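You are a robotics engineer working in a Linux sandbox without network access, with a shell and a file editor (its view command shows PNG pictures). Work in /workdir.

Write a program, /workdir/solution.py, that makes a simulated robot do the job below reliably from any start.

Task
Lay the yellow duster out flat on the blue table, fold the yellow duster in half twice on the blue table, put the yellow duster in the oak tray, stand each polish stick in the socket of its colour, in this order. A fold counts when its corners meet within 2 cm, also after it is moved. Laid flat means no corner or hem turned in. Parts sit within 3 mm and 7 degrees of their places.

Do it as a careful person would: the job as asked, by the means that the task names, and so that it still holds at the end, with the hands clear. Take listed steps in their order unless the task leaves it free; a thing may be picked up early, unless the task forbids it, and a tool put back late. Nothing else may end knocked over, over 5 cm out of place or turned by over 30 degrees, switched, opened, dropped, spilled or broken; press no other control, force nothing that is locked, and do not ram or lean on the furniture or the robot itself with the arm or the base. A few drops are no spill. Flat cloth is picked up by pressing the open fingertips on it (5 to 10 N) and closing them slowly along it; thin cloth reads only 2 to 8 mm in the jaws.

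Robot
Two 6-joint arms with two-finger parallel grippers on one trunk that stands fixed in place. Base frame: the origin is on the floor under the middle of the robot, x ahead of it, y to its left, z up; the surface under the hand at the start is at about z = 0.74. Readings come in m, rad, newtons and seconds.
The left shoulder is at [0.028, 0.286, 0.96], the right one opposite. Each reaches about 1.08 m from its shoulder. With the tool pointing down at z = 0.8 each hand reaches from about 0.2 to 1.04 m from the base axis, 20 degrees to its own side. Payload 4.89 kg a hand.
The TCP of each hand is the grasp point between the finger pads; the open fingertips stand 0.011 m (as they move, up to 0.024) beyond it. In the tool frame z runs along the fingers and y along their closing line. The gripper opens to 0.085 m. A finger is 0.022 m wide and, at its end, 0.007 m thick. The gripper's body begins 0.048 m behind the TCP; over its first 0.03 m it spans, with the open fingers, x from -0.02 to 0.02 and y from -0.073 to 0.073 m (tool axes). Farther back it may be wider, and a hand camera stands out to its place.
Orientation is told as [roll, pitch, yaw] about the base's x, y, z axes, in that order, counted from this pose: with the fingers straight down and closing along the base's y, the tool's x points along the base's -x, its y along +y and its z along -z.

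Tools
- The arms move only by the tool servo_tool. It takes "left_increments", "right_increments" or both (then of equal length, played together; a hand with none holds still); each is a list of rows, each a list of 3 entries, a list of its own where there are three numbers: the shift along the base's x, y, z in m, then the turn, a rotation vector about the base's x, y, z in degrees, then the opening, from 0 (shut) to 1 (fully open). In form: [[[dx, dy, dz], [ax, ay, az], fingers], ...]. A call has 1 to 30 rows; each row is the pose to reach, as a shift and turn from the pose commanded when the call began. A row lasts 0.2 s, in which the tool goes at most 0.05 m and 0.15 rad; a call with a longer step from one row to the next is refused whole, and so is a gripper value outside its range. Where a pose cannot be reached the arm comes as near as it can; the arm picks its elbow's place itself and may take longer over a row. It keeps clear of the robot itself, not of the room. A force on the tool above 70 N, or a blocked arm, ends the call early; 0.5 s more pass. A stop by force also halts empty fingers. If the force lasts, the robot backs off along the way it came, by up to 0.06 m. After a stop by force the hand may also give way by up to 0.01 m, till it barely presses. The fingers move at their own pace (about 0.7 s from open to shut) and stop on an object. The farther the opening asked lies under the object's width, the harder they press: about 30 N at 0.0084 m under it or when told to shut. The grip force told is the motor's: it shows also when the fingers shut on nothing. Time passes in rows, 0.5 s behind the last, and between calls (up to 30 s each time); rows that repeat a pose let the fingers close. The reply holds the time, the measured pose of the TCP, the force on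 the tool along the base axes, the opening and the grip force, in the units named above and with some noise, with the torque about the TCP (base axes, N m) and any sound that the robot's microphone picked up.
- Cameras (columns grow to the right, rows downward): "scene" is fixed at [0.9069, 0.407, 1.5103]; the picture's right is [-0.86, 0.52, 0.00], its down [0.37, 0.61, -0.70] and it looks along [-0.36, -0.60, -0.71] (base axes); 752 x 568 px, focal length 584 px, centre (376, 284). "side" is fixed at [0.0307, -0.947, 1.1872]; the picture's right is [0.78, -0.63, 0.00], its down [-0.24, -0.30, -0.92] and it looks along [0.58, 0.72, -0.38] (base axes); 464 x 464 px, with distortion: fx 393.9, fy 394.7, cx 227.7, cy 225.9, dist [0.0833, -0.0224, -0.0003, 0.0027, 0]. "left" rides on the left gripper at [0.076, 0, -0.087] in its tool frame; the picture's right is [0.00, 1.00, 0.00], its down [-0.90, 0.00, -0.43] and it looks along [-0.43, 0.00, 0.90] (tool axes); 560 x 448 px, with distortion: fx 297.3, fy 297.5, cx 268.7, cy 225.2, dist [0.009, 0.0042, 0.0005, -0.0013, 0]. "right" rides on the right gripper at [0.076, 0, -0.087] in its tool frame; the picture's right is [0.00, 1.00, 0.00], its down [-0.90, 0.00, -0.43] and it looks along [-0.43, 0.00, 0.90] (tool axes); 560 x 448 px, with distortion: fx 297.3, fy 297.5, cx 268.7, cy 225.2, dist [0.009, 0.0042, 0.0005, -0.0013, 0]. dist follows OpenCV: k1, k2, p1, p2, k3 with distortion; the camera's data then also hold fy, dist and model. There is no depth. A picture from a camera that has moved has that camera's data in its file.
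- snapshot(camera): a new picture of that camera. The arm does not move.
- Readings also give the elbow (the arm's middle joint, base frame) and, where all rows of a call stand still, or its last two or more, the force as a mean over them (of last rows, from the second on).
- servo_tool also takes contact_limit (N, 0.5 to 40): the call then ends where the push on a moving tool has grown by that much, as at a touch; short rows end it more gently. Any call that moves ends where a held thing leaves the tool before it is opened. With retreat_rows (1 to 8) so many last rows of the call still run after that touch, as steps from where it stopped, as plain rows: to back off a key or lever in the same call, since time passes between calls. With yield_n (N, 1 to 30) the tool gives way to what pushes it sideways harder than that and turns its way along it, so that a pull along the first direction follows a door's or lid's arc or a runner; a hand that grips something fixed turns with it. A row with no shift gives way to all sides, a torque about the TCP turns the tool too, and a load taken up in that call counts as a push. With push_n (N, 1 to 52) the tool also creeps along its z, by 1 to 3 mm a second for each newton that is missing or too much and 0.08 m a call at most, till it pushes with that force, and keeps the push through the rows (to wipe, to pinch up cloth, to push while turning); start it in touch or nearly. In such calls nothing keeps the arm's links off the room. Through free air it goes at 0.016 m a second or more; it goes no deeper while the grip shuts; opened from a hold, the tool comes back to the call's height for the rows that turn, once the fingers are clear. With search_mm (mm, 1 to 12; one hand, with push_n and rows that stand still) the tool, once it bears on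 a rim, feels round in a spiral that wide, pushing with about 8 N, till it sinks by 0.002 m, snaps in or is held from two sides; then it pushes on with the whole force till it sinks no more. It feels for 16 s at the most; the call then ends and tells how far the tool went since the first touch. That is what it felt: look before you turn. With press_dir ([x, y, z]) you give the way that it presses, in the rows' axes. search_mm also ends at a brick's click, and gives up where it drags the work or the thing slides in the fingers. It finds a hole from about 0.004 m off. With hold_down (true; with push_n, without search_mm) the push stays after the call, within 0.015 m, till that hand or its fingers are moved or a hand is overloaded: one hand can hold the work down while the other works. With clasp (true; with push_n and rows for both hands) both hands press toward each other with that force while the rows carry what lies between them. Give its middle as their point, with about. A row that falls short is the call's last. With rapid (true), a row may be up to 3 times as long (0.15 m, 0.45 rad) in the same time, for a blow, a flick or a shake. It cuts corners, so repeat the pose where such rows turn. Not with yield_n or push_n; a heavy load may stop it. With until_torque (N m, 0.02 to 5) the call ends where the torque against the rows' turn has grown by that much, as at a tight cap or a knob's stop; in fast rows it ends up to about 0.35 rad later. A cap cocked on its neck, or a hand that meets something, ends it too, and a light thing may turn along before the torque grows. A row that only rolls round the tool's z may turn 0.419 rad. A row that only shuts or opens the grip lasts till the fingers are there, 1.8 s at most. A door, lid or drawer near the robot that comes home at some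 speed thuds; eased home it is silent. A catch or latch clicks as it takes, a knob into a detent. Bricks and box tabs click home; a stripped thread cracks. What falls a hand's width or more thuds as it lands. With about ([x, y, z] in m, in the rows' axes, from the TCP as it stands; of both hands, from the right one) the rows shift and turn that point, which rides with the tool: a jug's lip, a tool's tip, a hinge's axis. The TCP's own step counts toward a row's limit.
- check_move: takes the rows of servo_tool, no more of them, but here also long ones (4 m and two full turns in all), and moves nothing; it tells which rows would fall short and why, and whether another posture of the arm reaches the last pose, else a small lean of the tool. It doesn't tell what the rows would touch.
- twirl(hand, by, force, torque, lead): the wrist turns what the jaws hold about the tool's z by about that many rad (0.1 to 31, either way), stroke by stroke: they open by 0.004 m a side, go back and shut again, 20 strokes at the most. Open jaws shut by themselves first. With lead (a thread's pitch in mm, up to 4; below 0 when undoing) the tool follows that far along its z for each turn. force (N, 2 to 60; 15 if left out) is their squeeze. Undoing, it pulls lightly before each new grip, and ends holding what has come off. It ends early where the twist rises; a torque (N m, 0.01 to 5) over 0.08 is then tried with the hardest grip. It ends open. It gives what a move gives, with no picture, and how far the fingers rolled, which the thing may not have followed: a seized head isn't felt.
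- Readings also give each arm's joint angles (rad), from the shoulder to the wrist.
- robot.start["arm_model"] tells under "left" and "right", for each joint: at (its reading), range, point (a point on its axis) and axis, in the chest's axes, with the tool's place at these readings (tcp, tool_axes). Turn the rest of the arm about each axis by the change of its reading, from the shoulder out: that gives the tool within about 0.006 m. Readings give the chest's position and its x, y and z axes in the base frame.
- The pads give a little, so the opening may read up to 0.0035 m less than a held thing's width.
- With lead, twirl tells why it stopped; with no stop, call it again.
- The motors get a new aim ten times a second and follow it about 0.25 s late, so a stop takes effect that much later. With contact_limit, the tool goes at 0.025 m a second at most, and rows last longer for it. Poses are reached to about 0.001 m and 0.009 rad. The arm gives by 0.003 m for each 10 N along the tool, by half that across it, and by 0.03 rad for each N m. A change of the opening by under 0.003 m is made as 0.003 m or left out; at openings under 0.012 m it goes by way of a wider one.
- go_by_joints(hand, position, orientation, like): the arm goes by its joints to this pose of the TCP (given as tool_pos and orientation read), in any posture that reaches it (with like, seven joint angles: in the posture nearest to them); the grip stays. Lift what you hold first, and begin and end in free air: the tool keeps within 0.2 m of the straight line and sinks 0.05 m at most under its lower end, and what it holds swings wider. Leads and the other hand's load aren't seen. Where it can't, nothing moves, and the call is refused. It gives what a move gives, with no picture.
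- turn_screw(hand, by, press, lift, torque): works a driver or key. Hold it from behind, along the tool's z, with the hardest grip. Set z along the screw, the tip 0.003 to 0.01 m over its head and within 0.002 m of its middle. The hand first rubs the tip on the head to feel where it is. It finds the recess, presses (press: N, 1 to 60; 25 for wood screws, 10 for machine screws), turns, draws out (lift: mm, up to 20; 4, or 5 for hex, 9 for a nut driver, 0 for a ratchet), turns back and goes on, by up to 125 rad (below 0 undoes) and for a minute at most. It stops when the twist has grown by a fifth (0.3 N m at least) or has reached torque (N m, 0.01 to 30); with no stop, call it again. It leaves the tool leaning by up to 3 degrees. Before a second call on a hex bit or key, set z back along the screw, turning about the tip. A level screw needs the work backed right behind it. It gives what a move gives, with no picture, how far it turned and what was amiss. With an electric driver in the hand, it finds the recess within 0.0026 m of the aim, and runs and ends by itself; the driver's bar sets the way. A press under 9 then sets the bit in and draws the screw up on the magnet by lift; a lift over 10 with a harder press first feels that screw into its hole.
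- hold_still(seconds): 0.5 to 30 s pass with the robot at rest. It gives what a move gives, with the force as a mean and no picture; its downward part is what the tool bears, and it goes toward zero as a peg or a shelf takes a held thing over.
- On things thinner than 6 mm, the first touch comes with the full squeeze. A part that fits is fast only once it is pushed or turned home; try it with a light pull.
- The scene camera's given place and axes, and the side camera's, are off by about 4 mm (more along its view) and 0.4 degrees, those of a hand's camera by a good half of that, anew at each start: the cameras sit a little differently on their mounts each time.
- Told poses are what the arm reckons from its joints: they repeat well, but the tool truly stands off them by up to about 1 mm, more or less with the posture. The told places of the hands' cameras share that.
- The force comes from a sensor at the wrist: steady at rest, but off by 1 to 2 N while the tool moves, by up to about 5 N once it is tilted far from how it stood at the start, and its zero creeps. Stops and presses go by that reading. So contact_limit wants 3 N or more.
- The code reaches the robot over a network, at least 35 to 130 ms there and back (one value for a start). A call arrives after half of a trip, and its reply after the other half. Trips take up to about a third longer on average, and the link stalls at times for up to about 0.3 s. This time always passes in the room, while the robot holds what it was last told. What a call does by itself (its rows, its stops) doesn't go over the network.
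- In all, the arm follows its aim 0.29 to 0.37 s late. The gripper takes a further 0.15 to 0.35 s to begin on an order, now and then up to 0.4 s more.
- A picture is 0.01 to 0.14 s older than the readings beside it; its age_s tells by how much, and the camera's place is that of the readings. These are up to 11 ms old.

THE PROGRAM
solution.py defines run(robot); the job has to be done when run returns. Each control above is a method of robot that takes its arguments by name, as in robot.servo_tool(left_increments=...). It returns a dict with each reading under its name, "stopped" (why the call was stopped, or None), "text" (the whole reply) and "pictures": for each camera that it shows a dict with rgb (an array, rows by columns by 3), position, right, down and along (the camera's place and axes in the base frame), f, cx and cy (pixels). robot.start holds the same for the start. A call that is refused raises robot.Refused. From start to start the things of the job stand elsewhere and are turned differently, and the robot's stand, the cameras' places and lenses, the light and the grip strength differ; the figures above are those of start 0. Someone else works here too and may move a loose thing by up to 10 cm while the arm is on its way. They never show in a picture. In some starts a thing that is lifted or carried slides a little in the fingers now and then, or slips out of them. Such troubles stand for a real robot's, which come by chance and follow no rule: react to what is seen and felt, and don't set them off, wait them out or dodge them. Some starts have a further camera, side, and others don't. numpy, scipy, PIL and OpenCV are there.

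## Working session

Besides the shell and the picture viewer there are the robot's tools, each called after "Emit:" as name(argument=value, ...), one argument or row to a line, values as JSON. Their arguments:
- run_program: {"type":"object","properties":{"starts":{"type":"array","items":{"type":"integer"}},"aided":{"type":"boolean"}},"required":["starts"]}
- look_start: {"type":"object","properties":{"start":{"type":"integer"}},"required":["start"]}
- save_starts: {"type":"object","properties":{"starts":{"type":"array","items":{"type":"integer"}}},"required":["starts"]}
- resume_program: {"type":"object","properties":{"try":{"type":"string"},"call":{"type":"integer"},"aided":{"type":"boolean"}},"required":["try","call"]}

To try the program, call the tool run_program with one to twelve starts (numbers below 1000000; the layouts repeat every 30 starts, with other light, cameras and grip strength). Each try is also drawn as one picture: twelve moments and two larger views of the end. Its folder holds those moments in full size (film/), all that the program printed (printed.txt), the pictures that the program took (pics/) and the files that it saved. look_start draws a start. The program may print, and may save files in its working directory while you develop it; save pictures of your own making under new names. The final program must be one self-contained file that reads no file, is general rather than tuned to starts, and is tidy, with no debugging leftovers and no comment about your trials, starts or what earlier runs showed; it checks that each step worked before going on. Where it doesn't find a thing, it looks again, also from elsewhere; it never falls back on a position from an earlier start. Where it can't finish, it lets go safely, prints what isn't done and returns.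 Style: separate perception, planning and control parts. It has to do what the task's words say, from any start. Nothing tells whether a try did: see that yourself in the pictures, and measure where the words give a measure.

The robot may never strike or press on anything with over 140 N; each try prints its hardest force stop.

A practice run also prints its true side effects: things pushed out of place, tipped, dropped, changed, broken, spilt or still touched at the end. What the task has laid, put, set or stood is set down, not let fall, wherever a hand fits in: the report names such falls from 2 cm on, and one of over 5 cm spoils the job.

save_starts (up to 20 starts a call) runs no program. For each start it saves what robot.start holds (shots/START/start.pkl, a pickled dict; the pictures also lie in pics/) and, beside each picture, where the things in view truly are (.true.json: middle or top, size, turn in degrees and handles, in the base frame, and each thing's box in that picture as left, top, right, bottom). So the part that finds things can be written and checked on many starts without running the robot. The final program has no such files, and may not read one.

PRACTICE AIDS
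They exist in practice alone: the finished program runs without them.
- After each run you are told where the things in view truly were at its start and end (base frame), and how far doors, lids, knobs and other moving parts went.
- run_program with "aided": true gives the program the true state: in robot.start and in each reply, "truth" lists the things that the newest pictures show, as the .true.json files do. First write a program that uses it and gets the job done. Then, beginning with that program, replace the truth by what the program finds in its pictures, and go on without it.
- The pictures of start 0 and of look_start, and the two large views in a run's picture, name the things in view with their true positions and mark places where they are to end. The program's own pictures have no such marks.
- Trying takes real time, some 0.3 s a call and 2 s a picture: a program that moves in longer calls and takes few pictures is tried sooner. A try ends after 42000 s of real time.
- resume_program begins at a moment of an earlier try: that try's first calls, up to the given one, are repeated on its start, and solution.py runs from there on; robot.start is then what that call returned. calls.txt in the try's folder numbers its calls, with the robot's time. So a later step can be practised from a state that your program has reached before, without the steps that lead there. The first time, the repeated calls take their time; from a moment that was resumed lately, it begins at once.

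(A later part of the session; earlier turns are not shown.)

```bash
cd /workdir && wc -l src/*.py solution.py && awk 'length>120{print FNR": "$0}' solution.py | cut -c1-170 && cat dev/build.py
```

```text
   117 src/a_head.py
   479 src/b_percep.py
   629 src/c_plan.py
   229 src/d_control.py
   576 src/e_job.py
    58 src/z_dev.py
  1994 solution.py
  4082 total
438:                 near = [[s for s in found[colour] if norm(s.place - place) < 0.008] for colour, place in zip(order, expected)]
454:     for patch, middle in colour_patches(view, colour, table, ~view.silhouette(socket_ring(stand.sockets[colour], 0.004))):
849:         pads = [line * reach + across(line) * edge for reach in (0, PINCH_OPENING + FINGER_THICKNESS) for edge in (-0.009, 0.009)]
947:     tips = sorted(outline.tips, key=lambda tip: 2 * is_near(tip.place, missed, 0.05) - tip.merit - 6 * tip.place @ loose_side)
1023:         way = [reaching(hand, Pose(above(corner + outward * run, 0.005), yaw, NO_LEAN, 0.014)) for run in (-0.055, 0.012)]
1033: FIRST_TRAIL, SECOND_TRAIL = 0.5, 0.25               # layers that bend together slide on each other; trailing bends them less
1048:     return {hand: Hold(outline.edge_point(middle, line * SIDE[hand]) - line * SIDE[hand] * 0.016, across(line), np.zeros(2))
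1060:         axes = turn(flat(across(ahead)), trail) @ turn(flat(-ahead), self.roll) @ turn(UP, facing + self.yaw) @ TOOL_DOWN
1065:         return [self.pose(start + (end - start) * share, height, facing * (1 - share)) for share in (0, 1 / 3, 2 / 3, 1)]
1333:         ways = {**{hand: [over[hand], goals[hand]] for hand in goals}, **{hand: [pose] * 2 for hand, pose in idle.items()}}
1377:         self.move({hand: [held.at(held.point, RIDGE_HEIGHT).open(0.016), pose.at(pose.point, RIDGE_HEIGHT), pose]}, 0.06)
1381:         """Slides the lower finger along the table and shuts the upper one onto it; the jaws lag a row behind the arm."""
1386:         if self.play({hand: [pose.open(later.opening) for pose, later in zip(closing, closing[1:])] + closing[-1:] * 2}):
1461:         first = {camera: View(picture, fingers=camera in HANDS) for camera, picture in arms.robot.start["pictures"].items()}
1559:         """How far the duster's corner on this side stands over the table, as seen from left and right of its diagonal."""
1633:         """Stands a stick on a place that is_good accepts, by way of the other hand if need be; returns it as last seen."""
1697:                                lambda place: 5 * max(0, 0.03 - reach_to_spare(hand, stick_pose(place, 0, 0).moved(rise=0.09))),
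1811:         A nearly flat one is then drawn back, which pulls out the ridge left by the fingers, and has its corners stroked.
1827:         """Turns the duster on the table so that what faces this heading will face the lane's; None if the arms cannot."""
1883:             if self.scene.corner_height(TOP_CORNER) < 0.008 or not self.turn(self.scene.cloth, self.lane.facing + np.pi / 2):
1906:         """Pinches up a ridge at the strip's side and works along it to the middle, where a pinch would take one layer."""
1908:         if not self.take({hand: Hold(pinch.point[:2], pinch.closing, np.zeros(2))}, {hand: pinch}, DEEP_PUSH, firmly=False):
1917:         """Whether the duster is folded twice with its corners together; one that is rolled under props the others up."""
import sys,glob
mode=sys.argv[1]; dev=mode!='final'; out=''
for f in sorted(glob.glob('/workdir/src/*.py')):
    if f.endswith('z_dev.py') and not dev: continue
    out+=''.join(l for l in open(f) if dev or not l.rstrip().endswith('#dbg'))
if mode=='log':
    old='exec(open("/workdir/dev/entry.py").read(), ns); ns["entry"](_Robot(robot))'; assert old in out
    out=out.replace(old,'_run(_Robot(robot))').replace('    sys.path.insert(0, "/workdir/dev"); ns = dict(globals())\n','')
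open('/workdir/solution.py','w').write(out); compile(out,'solution.py','exec'); print(len(out.splitlines()),'lines')
```

```bash
cd /workdir && cat src/a_head.py src/e_job.py | head -c 29000
```

```text
"""Lay out and fold a duster, put it in its tray, and stand four polish sticks in their sockets.

Perception turns pictures into places and outlines on the table, planning chooses holds and paths,
control moves the arms, and Job takes the steps in their order and checks each one.
All lengths are in metres, all places in the base frame.
"""
from collections import namedtuple
from itertools import permutations, product

import cv2
import numpy as np
from scipy.optimize import minimize
from scipy.spatial.transform import Rotation

# The things of the job
TABLE_Z, TABLE_COLOUR = 0.74, np.array([116.0, 129.0, 149.0])
CLOTH_SIDE = 0.295
TRAY_SIDE, TRAY_HEIGHT, TRAY_FLOOR = 0.22, 0.028, 0.005
STICK_RADIUS, STICK_LENGTH = 0.013, 0.06
SOCKET_RADIUS, SOCKET_PITCH, SOCKET_FLOOR, SOCKET_TOP = 0.0195, 0.048, 0.008, 0.028
COLOURS = ("red", "white", "green", "blue")

# The robot
HANDS = ("left", "right")
SIDE = {"left": 1, "right": -1}
SHOULDER = {"left": np.array([0.06, 0.42, 0.96]), "right": np.array([0.06, -0.42, 0.96])}
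UPPER_ARM, FOREARM, WRIST_OFFSET, WRIST_LINK, TOOL_LENGTH, WRIST_RANGE = 0.425, 0.392, 0.134, 0.1, 0.242, 2.9
FULL_OPENING, FINGER_WIDTH, FINGER_THICKNESS, SHUT_TIPS = 0.085, 0.022, 0.007, 0.024
CAMERA_PLACE = np.array([0.076, 0.0, -0.087])
CLEAR_SIGHT = np.array([-0.174, 0.0, 0.985])        # middle of what a hand camera sees past the fingers
TOOL_DOWN = np.diag([-1.0, 1.0, -1.0])
UP = np.array([0.0, 0.0, 1.0])
AHEAD, LEFTWARD = np.eye(2)


class Trouble(Exception):
    """A step cannot be finished."""


# ---------------------------------------------------------------------------------------------
# Geometry
# ---------------------------------------------------------------------------------------------

def norm(v):
    return np.linalg.norm(v, axis=-1)


def unit(v):
    return np.asarray(v, float) / np.maximum(norm(v), 1e-9)[..., None]


def across(v):
    """The plane vector v turned left by a right angle."""
    return np.array([-v[1], v[0]])


def heading(v):
    return np.arctan2(v[1], v[0])


def toward(angle):
    return np.array([np.cos(angle), np.sin(angle)])


def wrap(angle, period=2 * np.pi):
    return (angle + period / 2) % period - period / 2


def flat(v):
    return np.array([v[0], v[1], 0.0])


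def above(place, height):
    """The point that lies this high over a place on the table."""
    return np.array([place[0], place[1], TABLE_Z + height])


def turn(axis, angle):
    return Rotation.from_rotvec(unit(axis) * angle).as_matrix()


def turned(v, angle):
    """The plane vector v turned left by an angle."""
    return v * np.cos(angle) + across(v) * np.sin(angle)


def box(centre, along, length, width):
    """Corners of a rectangle, counter-clockwise."""
    a, b = along * length / 2, across(along) * width / 2
    return np.array([centre - a - b, centre + a - b, centre + a + b, centre - a + b])


def depth_in(polygon, place):
    """Distance of a place from the polygon's border: positive inside, negative outside."""
    return cv2.pointPolygonTest(np.float32(polygon * 1e3), (float(place[0] * 1e3), float(place[1] * 1e3)), True) / 1e3


def area_of(polygon):
    return cv2.contourArea(np.float32(polygon))


def gap_to_segment(points, a, b):
    share = np.clip((points - a) @ (b - a) / max((b - a) @ (b - a), 1e-12), 0, 1)
    return norm(points - a - np.multiply.outer(share, b - a))


def fit_line(points):
    """A point on the best line through the points, and its direction from the first to the last."""
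    middle = points.mean(0)
    direction = np.linalg.svd(points - middle, full_matrices=False)[2][0]
    return middle, direction if direction @ (points[-1] - points[0]) >= 0 else -direction


def crossing(line, other):
    (p, u), (q, v) = line, other
    return p + u * np.linalg.lstsq(np.c_[u, -v], q - p, rcond=None)[0][0]


# ---------------------------------------------------------------------------------------------
# The job
# ---------------------------------------------------------------------------------------------

ROUNDS, ATTEMPTS = 20, 5


class Scene:
    """Finds the things with the cameras and keeps where they were last seen."""

    def __init__(self, arms):
        self.arms, self.sticks = arms, {}
        first = {camera: View(picture, fingers=camera in HANDS) for camera, picture in arms.robot.start["pictures"].items()}
        self.table = find_table([view for camera, view in first.items() if camera != "side"])
        if self.table is None:
            self.table = box(np.array([0.7, 0.0]), AHEAD, 0.7, 1.4)
        views = [self.look(place, 0.5, yaw=0) for place in survey_places(self.table)]
        self.table = find_table(views + [view for camera, view in first.items() if camera in HANDS])
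        if self.table is None:
            raise Trouble("the blue table was not found")
        self.stand = self.seek("stand", lambda view: find_stand(view, self.table), None, 0.3, views=views)
        self.tray = self.seek("tray", lambda view: find_tray(view, self.table), None, 0.42, views=views)
        self.note_sticks(views)
        for colour in COLOURS:
            if colour not in self.sticks:
                self.locate_stick(colour)
        self.cloth = self.seek("duster", self.cloth_in, None, 0.5, views=views)
        log("table", self.table[[0, 2]], "tray", self.tray, "stand", self.stand.place)  #dbg

    def look(self, place, distance, hand=None, yaw=None):
        """A hand camera's view of a place on the table."""
        hand = hand or nearer_hand(place)
        if yaw is None:
            pose = best_look_pose(hand, place, distance, self.arms.pose(hand).yaw)
        else:
            pose = look_pose(hand, place, distance, yaw)[0]
        self.arms.travel({hand: pose})
        return self.arms.view(hand)

    def hints(self, find, last_place, views):
        """Places worth a close look: the last one, those in the given views, then those from a new search."""
        def new_views():
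            yield from views
            yield self.arms.view("scene")
            for shift, distance in (((0, 0), 0.5), ((0.05, 0.14), 0.4), ((-0.05, -0.14), 0.4)):
                for place in survey_places(self.table):
                    yield self.look(place + shift, distance)

        if last_place is not None:
            yield last_place
        for view in new_views():
            if thing := find(view):
                yield thing.place

    def seek(self, name, find, last_place, distance, hand=None, views=()):
        """A thing as seen from close by and in the middle of the picture."""
        for tries, place in enumerate(self.hints(find, last_place, views)):
            aside = toward(2.4 * tries) * 0.2 * distance * (tries % 3 == 2)        # sheen may hide it from right above
            for attempt in range(3):
                thing = find(self.look(place + aside, distance + 0.05 * attempt, hand))
                if thing is None:
                    break
                if getattr(thing, "whole", True) and norm(thing.place - place) < 0.2 * distance or attempt == 2:
                    return thing
                place = thing.place
        raise Trouble(f"the {name} was not found")

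    def calibrate(self, hand, find, poses):
        """Sees a thing from two poses, half a turn apart, which shows the camera's error and removes it."""
        views = []
        for pose in poses:
            self.arms.travel({hand: pose})
            views.append(self.arms.view(hand))
        things = [find(view) for view in views]
        if all(thing and getattr(thing, "whole", True) for thing in things):
            offset = camera_offset(views, [thing.place for thing in things])
            log("camera offset", hand, offset * 1000)  #dbg
            if norm(offset) < 0.009:
                self.arms.camera_offset[hand] += offset

    def cloth_in(self, view, height=0.003):
        self.note_sticks([view])
        return find_cloth(view, self.table, self.tray, height)

    def note_sticks(self, views):
        for colour in COLOURS:
            seen = [(norm(view.slant(stick.place)) + 3 * (1 - stick.fit), stick) for view in views
                    if (stick := find_stick(view, colour, self.table, self.stand))]
            if seen:
                self.sticks[colour] = min(seen, key=lambda entry: entry[0])[1]

    def locate_stick(self, colour, hand=None):
        def find(view):
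            self.note_sticks([view])
            return find_stick(view, colour, self.table, self.stand)

        last = self.sticks[colour].place if colour in self.sticks else None
        self.sticks[colour] = self.seek(colour + " stick", find, last, 0.25, hand)
        log("stick", colour, self.sticks[colour], truth_of(colour + " polish stick"))  #dbg
        return self.sticks[colour]

    def locate_socket(self, colour, hand):
        socket = self.seek(colour + " socket", lambda view: find_socket(view, colour, self.table),
                           self.stand.sockets[colour], 0.25, hand)
        log("socket", colour, (socket.place - self.stand.sockets[colour]) * 1000, socket.fit, socket.filled, truth_of(colour + " polish stick"))  #dbg
        self.stand = self.stand.moved_to(colour, socket.place)
        return socket

    def locate_cloth(self, expected=None, distance=0.5, height=0.003, hand=None):
        last = self.cloth.place if expected is None else expected
        self.cloth = self.seek("duster", lambda view: self.cloth_in(view, height), last, distance, hand)
        log_cloth(self.cloth)  #dbg
        return self.cloth

    def corner_height(self, side):
        """How far the duster's corner on this side stands over the table, as seen from left and right of its diagonal."""
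        corner = max(self.cloth.frame(), key=side.dot)
        hand, outward = nearer_hand(corner), unit(corner - self.cloth.place)
        views = [self.look(corner - outward * 0.06 + across(outward) * offset, 0.27, hand, heading(-outward))
                 for offset in (0.15, -0.15)]
        outlines = [self.cloth_in(view, 0.0) for view in views]
        height = parallax_height(views, [outline.farthest(outward) for outline in outlines]) if all(outlines) else 0.0
        log("curl", round(height * 1e3, 1), _cloth() and [round(c[2] * 1e3 - 740) for c in _cloth()["own_corners"] if norm(c[:2] - corner) < 0.05])  #dbg
        return height

    def locate_tray(self):
        self.tray = self.seek("tray", lambda view: find_tray(view, self.table), self.tray.place, 0.42)
        return self.tray

    def has_room(self, place):
        """Whether fingers can press on the table or the tray's floor here."""
        in_tray = depth_in(self.tray.border(), place) > 0.04
        return in_tray or depth_in(self.table, place) > 0.02 and clear_of(place, self.obstacles(), 0.04)

    def obstacles(self):
        return [self.tray.border(), self.stand.border()]

    def sticks_but(self, colour):
        return np.array([stick.place for other, stick in self.sticks.items() if other != colour])

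    def things_but(self, colour):
        """Points along the borders of everything on the table except one stick."""
        borders = self.obstacles() + [place + STICK_RADIUS * RIM[::5] for place in self.sticks_but(colour)]
        points = [np.linspace(a, b, int(norm(b - a) / 0.01) + 2)
                  for border in borders for a, b in zip(border, np.roll(border, -1, 0))]
        return np.vstack(points + [self.cloth.points[::4]])


class StickWork:
    """Moves the sticks aside and stands them in their sockets."""

    def __init__(self, arms, scene):
        self.arms, self.scene = arms, scene

    def grasp(self, hand, pose):
        """Shuts the fingers on a stick; False if there was none."""
        self.arms.travel({hand: pose.moved(rise=0.035)})
        if self.arms.move({hand: [pose]}, contact_limit=4):
            self.arms.rise([hand])
            return False
        self.arms.set_jaws([hand], 0)
        log("grasp", hand, self.arms.width(hand), self.arms.squeeze(hand))  #dbg
        if not self.arms.holds_stick(hand):
            self.arms.let_go([hand], STICK_OPENING)
        return self.arms.holds_stick(hand)

    def carry(self, hand, way):
        """False, with the hand open and raised, if the stick is lost on the way."""
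        self.arms.move({hand: [pose.open(0) for pose in way]}, 0.15)
        if not self.arms.holds_stick(hand):
            self.arms.let_go([hand], STICK_OPENING)
        return self.arms.holds_stick(hand)

    def set_down(self, hand, pose):
        self.arms.move({hand: [pose.open(0).moved(rise=-0.008)]}, contact_limit=4)
        log("set down", (self.arms.pose(hand).point - pose.point) * 1000)  #dbg
        self.arms.let_go([hand], STICK_OPENING)

    def set_upright(self, colour, stick, places):
        things = self.scene.things_but(colour)
        for hand, pose, tilt in plan_righting(stick, things):
            if goal := plan_set_down(hand, places, pose.yaw, tilt, things):
                place, standing = goal
                turned = stick_pose(stick.place, pose.yaw, tilt).moved(rise=0.07)
                way = [pose.moved(rise=0.09), turned, standing.moved(rise=0.07), standing.moved(rise=0.015)]
                if self.grasp(hand, pose) and self.carry(hand, way):
                    self.set_down(hand, standing)
                    self.scene.sticks[colour] = Stick(place, None, 1.0)
                return
        raise Trouble(f"the {colour} stick lies out of reach")

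    def bring(self, colour, is_good, keep_out, cost, looking_hand=None):
        """Stands a stick on a place that is_good accepts, by way of the other hand if need be; returns it as last seen."""
        for _ in range(8):
            stick = self.scene.locate_stick(colour, looking_hand if is_good(self.scene.sticks[colour].place) else None)
            if stick.axis is None and is_good(stick.place):
                return stick
            things, others = self.scene.things_but(colour), self.scene.sticks_but(colour)
            free = free_places(self.scene.table, things, [self.scene.stand.border(0.085), self.scene.tray.border()])
            good = sorted((p for p in free if is_good(p) and clear_of(p, keep_out, 0)),
                          key=lambda p: norm(p - stick.place) + cost(p) + 0.3 * passes(stick.place, p, others))
            between = sorted((p for p in free if all(reaches_upright(hand, p) for hand in HANDS)),
                             key=lambda p: norm(p - stick.place))
            if stick.axis is not None:
                self.set_upright(colour, stick, between + good)
            elif not (self.shift(colour, stick, good, things) or self.shift(colour, stick, between, things)):
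                raise Trouble(f"the {colour} stick is out of reach")
        raise Trouble(f"the {colour} stick could not be moved")

    def shift(self, colour, stick, places, things):
        """Carries an upright stick to the first of the places that a hand can bring it to; False if none can."""
        plans = []
        for hand in HANDS:
            if grasp := plan_stick_grasp(hand, stick.place, things, 0):
                effort, yaw, tilt = grasp
                if goal := plan_set_down(hand, places, yaw, tilt, things):
                    rank = next(k for k, place in enumerate(places) if place is goal[0])
                    plans.append((effort + rank / len(places), hand, stick_pose(stick.place, yaw, tilt), *goal))
        if not plans:
            return False
        _, hand, pose, place, standing = min(plans, key=lambda plan: plan[0])
        rise = carrying_height(stick.place, place, things, self.scene.sticks_but(colour))
        log("shift", colour, hand, pose, place, rise)  #dbg
        way = [pose.moved(rise=rise), standing.moved(rise=rise), standing.moved(rise=min(rise, 0.046))]
        if self.grasp(hand, pose) and self.carry(hand, way):
            self.set_down(hand, standing)
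            self.scene.sticks[colour] = Stick(place, None, 1.0)
        return True

    def inserting_hand(self, colour):
        socket = self.scene.stand.sockets[colour]
        return max(HANDS, key=lambda hand: reach_to_spare(hand, stick_pose(socket, 0, 0).moved(rise=0.09)))

    def clear_away(self, lane):
        """Moves every stick out of the lane and away from the duster."""
        def clearance(place):
            return min(-depth_in(lane.border(0.05), place), -depth_in(self.scene.cloth.points, place) - 0.09)

        moved = False
        for _ in range(2 * len(COLOURS)):
            in_the_way = [colour for colour, stick in self.scene.sticks.items() if clearance(stick.place) < 0]
            if not in_the_way:
                return moved
            colour = max(in_the_way, key=lambda c: self.scene.sticks[c].place[1])
            hand, moved = self.inserting_hand(colour), True
            self.bring(colour, lambda place: clearance(place) >= 0, [lane.border(0.075, beyond=0.06)],
                       lambda place: 0.3 * (not reaches_upright(hand, place)) + 5 * max(0, 0.025 - clearance(place)))
        raise Trouble("the sticks could not be moved out of the duster's way")

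    def insert(self, colour):
        """Stands a stick in its socket, again and again until it is seen there."""
        scene = self.scene
        for _ in range(6):
            hand = self.inserting_hand(colour)
            if scene.locate_socket(colour, hand).filled:
                return
            stick = self.bring(colour, lambda place: reaches_upright(hand, place), [],
                               lambda place: 5 * max(0, 0.03 - reach_to_spare(hand, stick_pose(place, 0, 0).moved(rise=0.09))),
                               hand)
            yaw = -SIDE[hand] * np.pi / 2 + wrap(heading(scene.stand.along) + SIDE[hand] * np.pi / 2, np.pi)
            things = scene.things_but(colour)
            grasp = plan_stick_grasp(hand, stick.place, things, yaw, most_tilt=0)
            if grasp and self.grasp(hand, pose := stick_pose(stick.place, grasp[1], 0)):
                way = way_to_socket(pose, scene.stand.sockets[colour], yaw, things)
                if self.carry(hand, way):
                    self.push_home(hand, colour, yaw)
        raise Trouble(f"the {colour} stick is not in its socket")

    def push_home(self, hand, colour, yaw):
        """Looks at the socket past the held stick, lowers the stick and feels for the hole if it meets the rim."""
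        arms, scene = self.arms, self.scene
        for _ in range(3):
            if not self.carry(hand, [socket_look_pose(hand, scene.stand.sockets[colour], yaw)]):
                return
            if seen := find_socket(arms.view(hand), colour, scene.table):
                log("seen", colour, (seen.place - scene.stand.sockets[colour]) * 1000, seen.fit)  #dbg
                scene.stand = scene.stand.moved_to(colour, seen.place)
            seated = stick_pose(scene.stand.sockets[colour], yaw, 0, opening=0).moved(rise=SOCKET_FLOOR)
            if not self.carry(hand, [seated.moved(rise=0.077), seated.moved(rise=0.03)]):
                return
            arms.move({hand: [seated.moved(rise=-0.006)]}, contact_limit=4)
            log("touch", (arms.pose(hand).point - seated.point) * 1000, arms.state[hand + "_ft_force"])  #dbg
            if arms.pose(hand).point[2] > seated.point[2] + 0.004:
                arms.play({hand: [arms.pose(hand)] * 10}, push_n=10, search_mm=5)
                log("search", (arms.pose(hand).point - seated.point) * 1000)  #dbg
            if arms.pose(hand).point[2] < seated.point[2] + 0.012:
                break
            self.carry(hand, [seated.moved(rise=0.077)])
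        else:
            arms.move({hand: [seated.moved(rise=-0.006)]}, contact_limit=4)
        scene.stand = scene.stand.moved_to(colour, arms.pose(hand).point[:2])
        scene.sticks[colour] = Stick(scene.stand.sockets[colour], None, 1.0)
        arms.let_go([hand], 0.038)

    def insert_all(self):
        scene = self.scene
        for hand, colour in {self.inserting_hand(colour): colour for colour in COLOURS}.items():
            place = scene.locate_socket(colour, hand).place
            scene.calibrate(hand, lambda view: find_socket(view, colour, scene.table),
                            [socket_look_pose(hand, place, yaw).open(FULL_OPENING) for yaw in half_turn(hand, place)])
        waiting = list(COLOURS)
        while waiting:
            colour = min(waiting, key=lambda name: norm(scene.sticks[name].place - scene.stand.place))
            self.insert(colour)
            waiting.remove(colour)


class ClothWork:
    """Lays the duster out, folds it and puts it away."""

    def __init__(self, arms, scene, sticks):
        self.arms, self.scene, self.sticks = arms, scene, sticks
        self.lane = plan_lane(scene.table, scene.tray, scene.stand)
        self.held, self.missed, self.loose_side = [], [], np.zeros(2)
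        log(self.lane)  #dbg

    def take(self, holds, poses, push, firmly=True):
        """Pinches the cloth at all holds; if one hand gets none, all let go again."""
        holding = self.arms.pinch(holds, push, firmly) if self.arms.touch_down(poses) else []
        if len(holding) < len(holds):
            self.missed += [hold.place for hand, hold in holds.items() if hand not in holding]
            self.arms.let_go(list(holds), PINCH_OPENING)
            return False
        self.missed, self.loose_side = [], np.zeros(2)
        return True

    def span(self):
        return norm(self.arms.pose("left").point - self.arms.pose("right").point)

    def swing(self, hands, place, height):
        return self.arms.carry_cloth(swing_ways({hand: self.arms.pose(hand) for hand in hands}, place, height), 0.15)

    def spread_out(self, hands, direction):
        """Opens the fingers low over the table while they smooth the pinched cloth out in a direction."""
        down = {hand: self.arms.pose(hand) for hand in hands}
        self.arms.play({hand: [pose.moved(direction * w / 2, np.sin(norm(pose.lean)) * w / 2).open(w)
                               for w in np.linspace(0.014, PINCH_OPENING, 6)] for hand, pose in down.items()})
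        self.arms.rise(hands)
        self.held = [pose.point[:2] for pose in down.values()] if len(hands) == 2 else []

    def hang_by_one_hand(self, hand):
        """Lets the duster hang out and lays it down aslant; returns where it will be."""
        track = track_aslant(self.lane, hand)
        self.swing([hand], *track[0])
        self.arms.carry_cloth(track_ways(track[1:], 0, [hand]), 0.13)
        self.spread_out([hand], np.zeros(2))
        return (track[0][0] + 1.5 * track[-1][0]) / 2.5

    def hang_by_both_hands(self):
        """Draws the hanging duster taut between the hands and lays it down over the table's edge."""
        arms, aloft = self.arms, (self.lane.at(0.05), HANG_HEIGHT)
        if self.swing(HANDS, *aloft):
            arms.draw_taut(track_ways([aloft], 0.4))
        span = self.span() - 0.01
        lane = self.lane.for_span(span)
        track = track_over_edge(lane)
        if not all(arms.holds_cloth(hand) for hand in HANDS):
            track = [(lane.at(lane.reach - 0.08), 0.05), *track[-2:]]
        log("span", self.span(), [(self.arms.width(h), self.arms.state[h + "_ft_force"][1]) for h in HANDS])  #dbg
        arms.carry_cloth(track_ways(track, span), 0.11)
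        self.spread_out(HANDS, AHEAD)
        return lane.at(lane.reach - 0.14)

    def drag(self, ways, goal):
        self.arms.drag(ways)
        self.held, self.missed = [], []
        return self.scene.locate_cloth(goal)

    def slide(self, outline, shift):
        """Draws the duster over the table, which pulls out ridges and unrolls a trailing hem."""
        ways = plan_slide(outline, shift)
        log("slide", shift, ways and list(ways))  #dbg
        return self.drag(ways, outline.place + shift) if ways else outline

    def smooth(self, outline):
        """Draws the duster clear of the table's edge.

        A nearly flat one is then drawn back, which pulls out the ridge left by the fingers, and has its corners stroked.
        """
        nearly_flat = outline.cover > 0.75
        if (room := outline.points[:, 0].min() - self.lane.near) < (0.055 if nearly_flat else 0.01):
            outline = self.slide(outline, ((0.09 if nearly_flat else 0.06) - max(room, -0.02)) * AHEAD)
        if outline.cover > 0.8:
            room = outline.points[:, 0].min() - self.lane.near
            outline = self.slide(outline, -np.clip(room - 0.02, 0.02, 0.1) * AHEAD)
        if outline.cover > 0.93:
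            log("iron")  #dbg
            for hand, way in smoothing_strokes(outline):
                if all(clear_of(pose.point, self.scene.obstacles(), 0.03) for pose in way):
                    self.arms.stroke(hand, way)
            outline = self.scene.locate_cloth()
        return outline

    def turn(self, outline, facing, goal=None):
        """Turns the duster on the table so that what faces this heading will face the lane's; None if the arms cannot."""
        goal = self.lane.home if goal is None else goal
        ways = plan_turn(outline, wrap(self.lane.facing - facing), goal, self.scene.has_room)
        if ways: log("turn", -facing, [ways["left"][k].yaw for k in (0, -1)])  #dbg
        return ways and self.drag(ways, goal)

    def has_room(self, lift):
        return all(self.scene.has_room(hold.place) for hold in lift.holds.values())

    def two_hand_lift(self, outline, turns_left=2):
        """The most promising lift by both hands, for which the duster may first be turned; or None."""
        turn_cost = 0.6 if turns_left < 2 else 0.06 if outline.cover > 0.42 else 0.15
        for right, left in hem_pairs(outline, self.held, self.missed, turn_cost):
            lift = pair_lift(outline, right, left, self.lane)
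            if lift and self.has_room(lift):
                return lift
            if turns_left and (after := self.turn(outline, facing_of(left.place, right.place))):
                return self.two_hand_lift(after, turns_left - 1)
        return None

    def one_hand_lift(self, outline):
        lift = None
        for lift in one_hand_lifts(outline, self.missed, self.loose_side):
            if self.has_room(lift):
                break
        if lift is None:
            raise Trouble("the duster is out of reach")
        return lift

    def lay_flat(self):
        """Hangs the duster by what look like two of its corners and lays it down, again and again until it is flat.

        One that is folded small, or gets no flatter, is hung from one hand.
        """
        scene, best, stalled = self.scene, 0.0, 0
        outline = scene.locate_cloth()
        for _ in range(ROUNDS):
            if self.sticks.clear_away(self.lane):
                outline = scene.locate_cloth()
            if lies_flat(outline):
                return
            stalled = 0 if outline.cover > min(best + 0.04, 0.7) else stalled + 1
            best = max(best, outline.cover)
            by_one_hand = stalled >= 4 or self.loose_side.any()
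            lift = not by_one_hand and self.two_hand_lift(outline) or self.one_hand_lift(scene.cloth)
            log_lift(lift)  #dbg
            if not self.take(*lift, PINCH_PUSH):
                outline = scene.locate_cloth()
            elif len(lift.holds) == 1:
                outline, best = scene.locate_cloth(self.hang_by_one_hand(*lift.holds)), 0.0
            else:
                outline = self.smooth(scene.locate_cloth(self.hang_by_both_hands()))
        if not lies_flat(outline):
            raise Trouble("the duster could not be laid flat")

    def turn_curl_away(self):
        """Turns the flat duster if the corner that would end on top curls up, since it would not meet the others."""
        for _ in range(3):
            if self.scene.corner_height(TOP_CORNER) < 0.008 or not self.turn(self.scene.cloth, self.lane.facing + np.pi / 2):
                return
            self.lay_flat()

    def fold_once(self, eye):
        """Pinches both ends of the crease, so that the halves hang side by side, and lays them down on each other."""
        track = laying_track(self.lane.at(0), AHEAD, EDGE_PROFILE)
        for _ in range(4):
            outline = self.scene.locate_cloth(hand=eye)
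            holds = first_fold_holds(outline)
            facing = facing_of(holds["left"].place, holds["right"].place)
            lift = Lift(holds, press_poses(holds, PINCH_OPENING, cameras_out(facing)))
            log_lift(Lift(holds, lift.poses or {}))  #dbg
            if lift.poses is None or not self.has_room(lift):
                self.turn(outline, facing)
            elif self.take(*lift, PINCH_PUSH):
                span = self.span()
                self.swing(HANDS, *track[0])
                self.arms.carry_cloth(track_ways(track, span, trail=FIRST_TRAIL), 0.09)
                self.arms.slip_off(HANDS)
                break
        return is_folded(self.scene.locate_cloth(track[-1][0] - AHEAD * CLOTH_SIDE / 5, 0.42, 0.006, eye), 1)

    def 
```

```bash
cd /workdir && sed -n '/def fold_once/,$p' src/e_job.py | tail -n +18; cat src/z_dev.py | head -70
```

```text
        return is_folded(self.scene.locate_cloth(track[-1][0] - AHEAD * CLOTH_SIDE / 5, 0.42, 0.006, eye), 1)

    def take_strip(self, fold):
        """Pinches up a ridge at the strip's side and works along it to the middle, where a pinch would take one layer."""
        hand, pinch = fold.hand, fold.pinch
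        if not self.take({hand: Hold(pinch.point[:2], pinch.closing, np.zeros(2))}, {hand: pinch}, DEEP_PUSH, firmly=False):
            return False
        for pose in fold.clamps:
            if not self.arms.step_along(hand, pose):
                self.arms.let_go([hand], 0.016)
                return False
        return True

    def lies_folded(self, outline, floor=0.0):
        """Whether the duster is folded twice with its corners together; one that is rolled under props the others up."""
        return is_folded(outline, 2) and self.scene.corner_height(self.loose_side) < floor + 0.016

    def fold_again(self, eye):
        """Lifts the strip by its middle and lays its halves on each other; the new crease is left standing up."""
        for _ in range(4):
            outline = self.scene.locate_cloth(hand=eye)
            fold = plan_second_fold(outline, self.lane, self.scene.tray)
            log("fold2", fold and (fold.hand, fold.pinch.yaw, norm(fold.pinch.lean)))  #dbg
            if fold is None or not self.scene.has_room(fold.pinch.point[:2]):
                self.slide(outline, self.lane.home - outline.place)
            elif self.take_strip(fold):
                self.arms.carry_cloth({fold.hand: fold.way}, 0.09)
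                log("held", round(self.arms.width(fold.hand) * 1e3, 1), self.arms.squeeze(fold.hand))  #dbg
                self.arms.let_go([fold.hand])
                self.loose_side = -AHEAD - LEFTWARD
                return self.lies_folded(self.scene.locate_cloth(fold.place, 0.33, 0.006, eye))
        return False

    def fold_twice(self):
        scene, cloth = self.scene, self.scene.cloth
        eye = nearer_hand(cloth.place)
        scene.calibrate(eye, scene.cloth_in, [look_pose(eye, cloth.place, 0.5, yaw)[0]
                                              for yaw in half_turn(eye, cloth.place, cloth.along)])
        return self.fold_once(eye) and self.fold_again(eye)

    def raise_crease(self, outline):
        """Pinches the second crease up at one end; it stays raised when it is let go."""
        hold = crease_corner_hold(outline)
        hand = nearer_hand(hold.place)
        poses = press_poses({hand: hold}, CREASE_OPENING, cameras_out(0))
        if poses and self.take({hand: hold}, poses, CREASE_PUSH, firmly=False):
            self.spread_out([hand], hold.closing)

    def put_in_tray(self):
        """Takes the folded duster by its second crease and draws it into the tray over the rim."""
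        arms, scene = self.arms, self.scene
        for _ in range(4):
            tray, outline = scene.locate_tray(), scene.locate_cloth(None, 0.33, 0.006)
            scoop = is_folded(outline, 2) and plan_scoop(outline, tray)
            log("scoop plan", scoop and (scoop.hand, scoop.clamp, scoop.inward))  #dbg
            if not scoop:
                return False
            hand = scoop.hand
            if arms.scoop(hand, scoop.approach, scoop.closing):
                arms.carry_cloth({hand: [scoop.lifted, scoop.way_into(tray)[0]]}, 0.09)
                seen = find_tray(arms.view(hand), scene.table)
                log("tray seen", seen and (seen.place - tray.place) * 1000)  #dbg
                if seen and norm(seen.place - tray.place) > 0.015:
                    tray = seen
                arms.carry_cloth({hand: scoop.way_into(tray)}, 0.08)
                log("laid", round(arms.width(hand) * 1e3, 1), arms.squeeze(hand))  #dbg
                arms.slip_off([hand])
                self.loose_side = -scoop.inward - across(scoop.inward)
                outline = scene.locate_cloth(tray.place, 0.33, 0.011, hand)
                inside = all(depth_in(tray.border(), point) > 0.004 for point in outline.points)
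                return inside and self.lies_folded(outline, TRAY_FLOOR)
            arms.slip_off([hand])
            self.raise_crease(scene.locate_cloth(None, 0.33, 0.006))
        return False

    def finish(self):
        """Lays out, folds and stows the duster; if a fold or the stowing goes wrong it starts afresh."""
        for _ in range(ATTEMPTS):
            self.lay_flat()
            self.turn_curl_away()
            log("FLAT")  #dbg
            if self.fold_twice() and self.put_in_tray():
                return
            log("AGAIN")  #dbg
        raise Trouble("a fold did not come out true")


def run(robot):
    arms, undone = Arms(robot), ["the duster is not folded and in the tray", "the sticks are not all in their sockets"]
    try:
        scene = Scene(arms)
        sticks = StickWork(arms, scene)
        ClothWork(arms, scene, sticks).finish()
        undone.pop(0)
        log("TRAY ok")  #dbg
        sticks.insert_all()
        log("DONE")  #dbg
        print("Done: the duster is folded and in the tray, and the sticks stand in their sockets.")
    except (Trouble, robot.Refused) as trouble:
        log("TROUBLE", trouble)  #dbg
        print(f"Stopped because {trouble}: {' and '.join(undone)}.")
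    arms.withdraw()


# ===================== dev harness =====================
import os, sys, time, json, traceback
_LOG = open("log.txt", "a") if "runs" in os.getcwd() else sys.stdout
_S = {"t": 0, "truth": [], "n": 0, "t0": time.time()}
def _r(x):
    if isinstance(x, (np.ndarray, float, np.floating)): return np.round(x, 3).tolist()
    if isinstance(x, dict): return {k: _r(v) for k, v in x.items()}
    if isinstance(x, (list, tuple)): return [_r(v) for v in x]
    return x
def log(*a): print("[%5.1f|%4d|%d]" % (_S["t"], time.time() - _S["t0"], _S.get("calls", 0)), *[_r(x) for x in a], file=_LOG, flush=True)
def truth_of(name):
    t = next((t for t in _S["truth"] or [] if t["name"] == name), None)
    return t and (t["centre"], t.get("tilt"))
def peek(arms, cam): arms.robot.snapshot(camera=cam)
def _cloth(): return next((t for t in _S["truth"] or [] if t["name"] == "yellow duster"), None)
def log_cloth(o):
    c = _cloth(); k = o.corners(); p = np.array([x.place for x in k])
    log("CLOTH pic%d cover %.2f rect %d x %d fill %.2f whole %d" % (_S["n"], o.cover, o.length * 1e3, o.width * 1e3, o.area / o.length / o.width, o.whole),
        "sides", np.int32(norm(p - np.roll(p, 1, 0)) * 1e3), "diag", np.int32(norm(p[:2] - p[2:]) * 1e3), "blunt", np.int32([x.bluntness * 1e3 for x in k]), "ang", np.int32([np.degrees(x.angle) for x in k]))
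    if c:
        oc = np.array(c["own_corners"]); D = norm(oc[:, None] - oc[None])
        log("   true open %.2f top %d" % (c["lies_open"], (c["top_z"] - .74) * 1e3), "gaps", np.int32(D[np.triu_indices(4, 1)] * 1e3), "z", np.int32((oc[:, 2] - .74) * 1e3))
    _S["outline"] = o; _draw()
def _draw(lift=None):
    o = _S["outline"]; v = View(_S["pic"]); g = Grid(o.place, 0.24, 0.001)
    px = np.float32(v.project(np.dstack([g.places, np.full(g.places.shape[:2], TABLE_Z + .003)])))
    im = cv2.remap(_S["pic"]["rgb"], px[..., 0], px[..., 1], cv2.INTER_LINEAR)[..., ::-1].copy()
    u = lambda p: tuple(int(x) for x in ((np.array(p[:2]) - g.start) / g.step)[::-1])
    for t in o.tips: cv2.putText(im, "%d" % (t.merit * 9.99), u(t.place - unit(t.sides[0] + t.sides[1]) * .012), 0, .5, (0, 0, 0), 1)
    if _cloth():
        for i, k in enumerate(_cloth()["own_corners"]): cv2.circle(im, u(k), 3 + int(abs(k[2] - .74) * 300), (0, 0, 255), 1 if k[2] > .745 else -1)
    for h in (lift.holds.values() if lift else []):
        for s in (1, -1): c = h.place + h.closing * s * .0265; cv2.line(im, u(c + across(h.closing) * .011), u(c - across(h.closing) * .011), (255, 0, 0), 4)
    cv2.imwrite("c%03d.jpg" % _S["n"], im)
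def log_lift(lift): log("LIFT", {h: (p.point[:2], p.yaw, norm(p.lean)) for h, p in lift.poses.items()}); _draw(lift)
class _Robot:
    def __init__(s, robot):
        s._r = robot; s.Refused = robot.Refused; s.start = dict(robot.start)
        if "left_tool_pos" not in s.start: s.start.update(robot.hold_still(seconds=0.5))
        if len(s.start.get("pictures") or {}) < 3: s.start["pictures"] = {"scene": robot.snapshot(camera="scene")["pictures"]["scene"]}
    def __getattr__(s, name):
        def call(**kw):
            r = getattr(s._r, name)(**kw); _S["t"] = r.get("t", _S["t"]); _S["calls"] = _S.get("calls", 0) + 1
            if name == "snapshot":
                _S["n"] += 1; _S["truth"] = r.get("truth"); _S["pic"] = p = r["pictures"][kw["camera"]]
                d = {k: (v.tolist() if isinstance(v, np.ndarray) else v) for k, v in p.items() if k != "rgb"}; d["truth"] = _S["truth"]
                f = "p%03d_%s" % (_S["n"], kw["camera"]); cv2.imwrite(f + ".png", p["rgb"][..., ::-1]); json.dump(d, open(f + ".json", "w"))
            return r
        return call
_run = run
def run(robot):
    sys.path.insert(0, "/workdir/dev"); ns = dict(globals())
    try:
        exec(open("/workdir/dev/entry.py").read(), ns); ns["entry"](_Robot(robot))
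    except Exception: log(traceback.format_exc()[-900:])
    log("END")
```

```bash
cd /workdir && for f in src/b_percep.py src/c_plan.py src/d_control.py; do awk -v f=$f '{a[NR]=$0} END{for(i=1;i<=NR;i++) if(length(a[i])>120 && a[i] !~ /#dbg$/){print "--- "f":"i; print a[i-1]; print a[i]; print a[i+1]}}' $f; done
```

```text
--- src/b_percep.py:321
                expected = (a.place + b.place) / 2 + np.outer(slots, along)
                near = [[s for s in found[colour] if norm(s.place - place) < 0.008] for colour, place in zip(order, expected)]
                seen = [(slot, max(sockets, key=lambda s: s.fit)) for slot, sockets in zip(slots, near) if sockets]
--- src/b_percep.py:337
    found = []
    for patch, middle in colour_patches(view, colour, table, ~view.silhouette(socket_ring(stand.sockets[colour], 0.004))):
        place, fit = fit_body(view, patch, standing_stick, view.place_of(middle, STICK_LENGTH / 2))
--- src/c_plan.py:253
        line = toward(heading(closing) + swing)
        pads = [line * reach + across(line) * edge for reach in (0, PINCH_OPENING + FINGER_THICKNESS) for edge in (-0.009, 0.009)]
        good = spots[np.min([outline.depth(spots + pad) for pad in pads], 0) > 0.005]
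--- src/c_plan.py:351
    """
    tips = sorted(outline.tips, key=lambda tip: 2 * is_near(tip.place, missed, 0.05) - tip.merit - 6 * tip.place @ loose_side)
    holds = [hold_at_tip(outline, tip, side) for tip in tips for side in tip.sides]
--- src/c_plan.py:427
        yaw = wrap(heading(outward) + np.pi / 2, np.pi)
        way = [reaching(hand, Pose(above(corner + outward * run, 0.005), yaw, NO_LEAN, 0.014)) for run in (-0.055, 0.012)]
        strokes.append((hand, [pose.moved(rise=0.018 * np.sin(norm(pose.lean))) for pose in way]))
--- src/c_plan.py:437
                (0.04, 0.046), (0.065, 0.027)]
FIRST_TRAIL, SECOND_TRAIL = 0.5, 0.25               # layers that bend together slide on each other; trailing bends them less
RIDGE_HEIGHT, CLAMP_HEIGHT = 0.03, 0.009
--- src/c_plan.py:452
    middle, line = next_crease(outline, LEFTWARD)
    return {hand: Hold(outline.edge_point(middle, line * SIDE[hand]) - line * SIDE[hand] * 0.016, across(line), np.zeros(2))
            for hand in HANDS}
--- src/c_plan.py:464
        ahead = toward(facing)
        axes = turn(flat(across(ahead)), trail) @ turn(flat(-ahead), self.roll) @ turn(UP, facing + self.yaw) @ TOOL_DOWN
        return pose_with_axes(above(place, height), axes, 0, facing + self.yaw)
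--- src/c_plan.py:469
        """The way that lifts a crease at one place and turns it to face ahead over another."""
        return [self.pose(start + (end - start) * share, height, facing * (1 - share)) for share in (0, 1 / 3, 2 / 3, 1)]

--- src/d_control.py:110
                for hand, pose in goals.items()}
        ways = {**{hand: [over[hand], goals[hand]] for hand in goals}, **{hand: [pose] * 2 for hand, pose in idle.items()}}
        return self.move(ways) if ways else None
--- src/d_control.py:157
        self.set_jaws([hand], 0.016)
        self.move({hand: [held.at(held.point, RIDGE_HEIGHT).open(0.016), pose.at(pose.point, RIDGE_HEIGHT), pose]}, 0.06)
        return self.clamp(hand)
--- src/d_control.py:161
    def scoop(self, hand, approach, closing):
        """Slides the lower finger along the table and shuts the upper one onto it; the jaws lag a row behind the arm."""
        if (self.travel({hand: approach.moved(rise=0.02)}) or self.move({hand: [approach]}, contact_limit=8)
--- src/d_control.py:167
        log("under", self.state[hand + "_ft_force"])  #dbg
        if self.play({hand: [pose.open(later.opening) for pose, later in zip(closing, closing[1:])] + closing[-1:] * 2}):
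            self.set_jaws([hand], 0)
```

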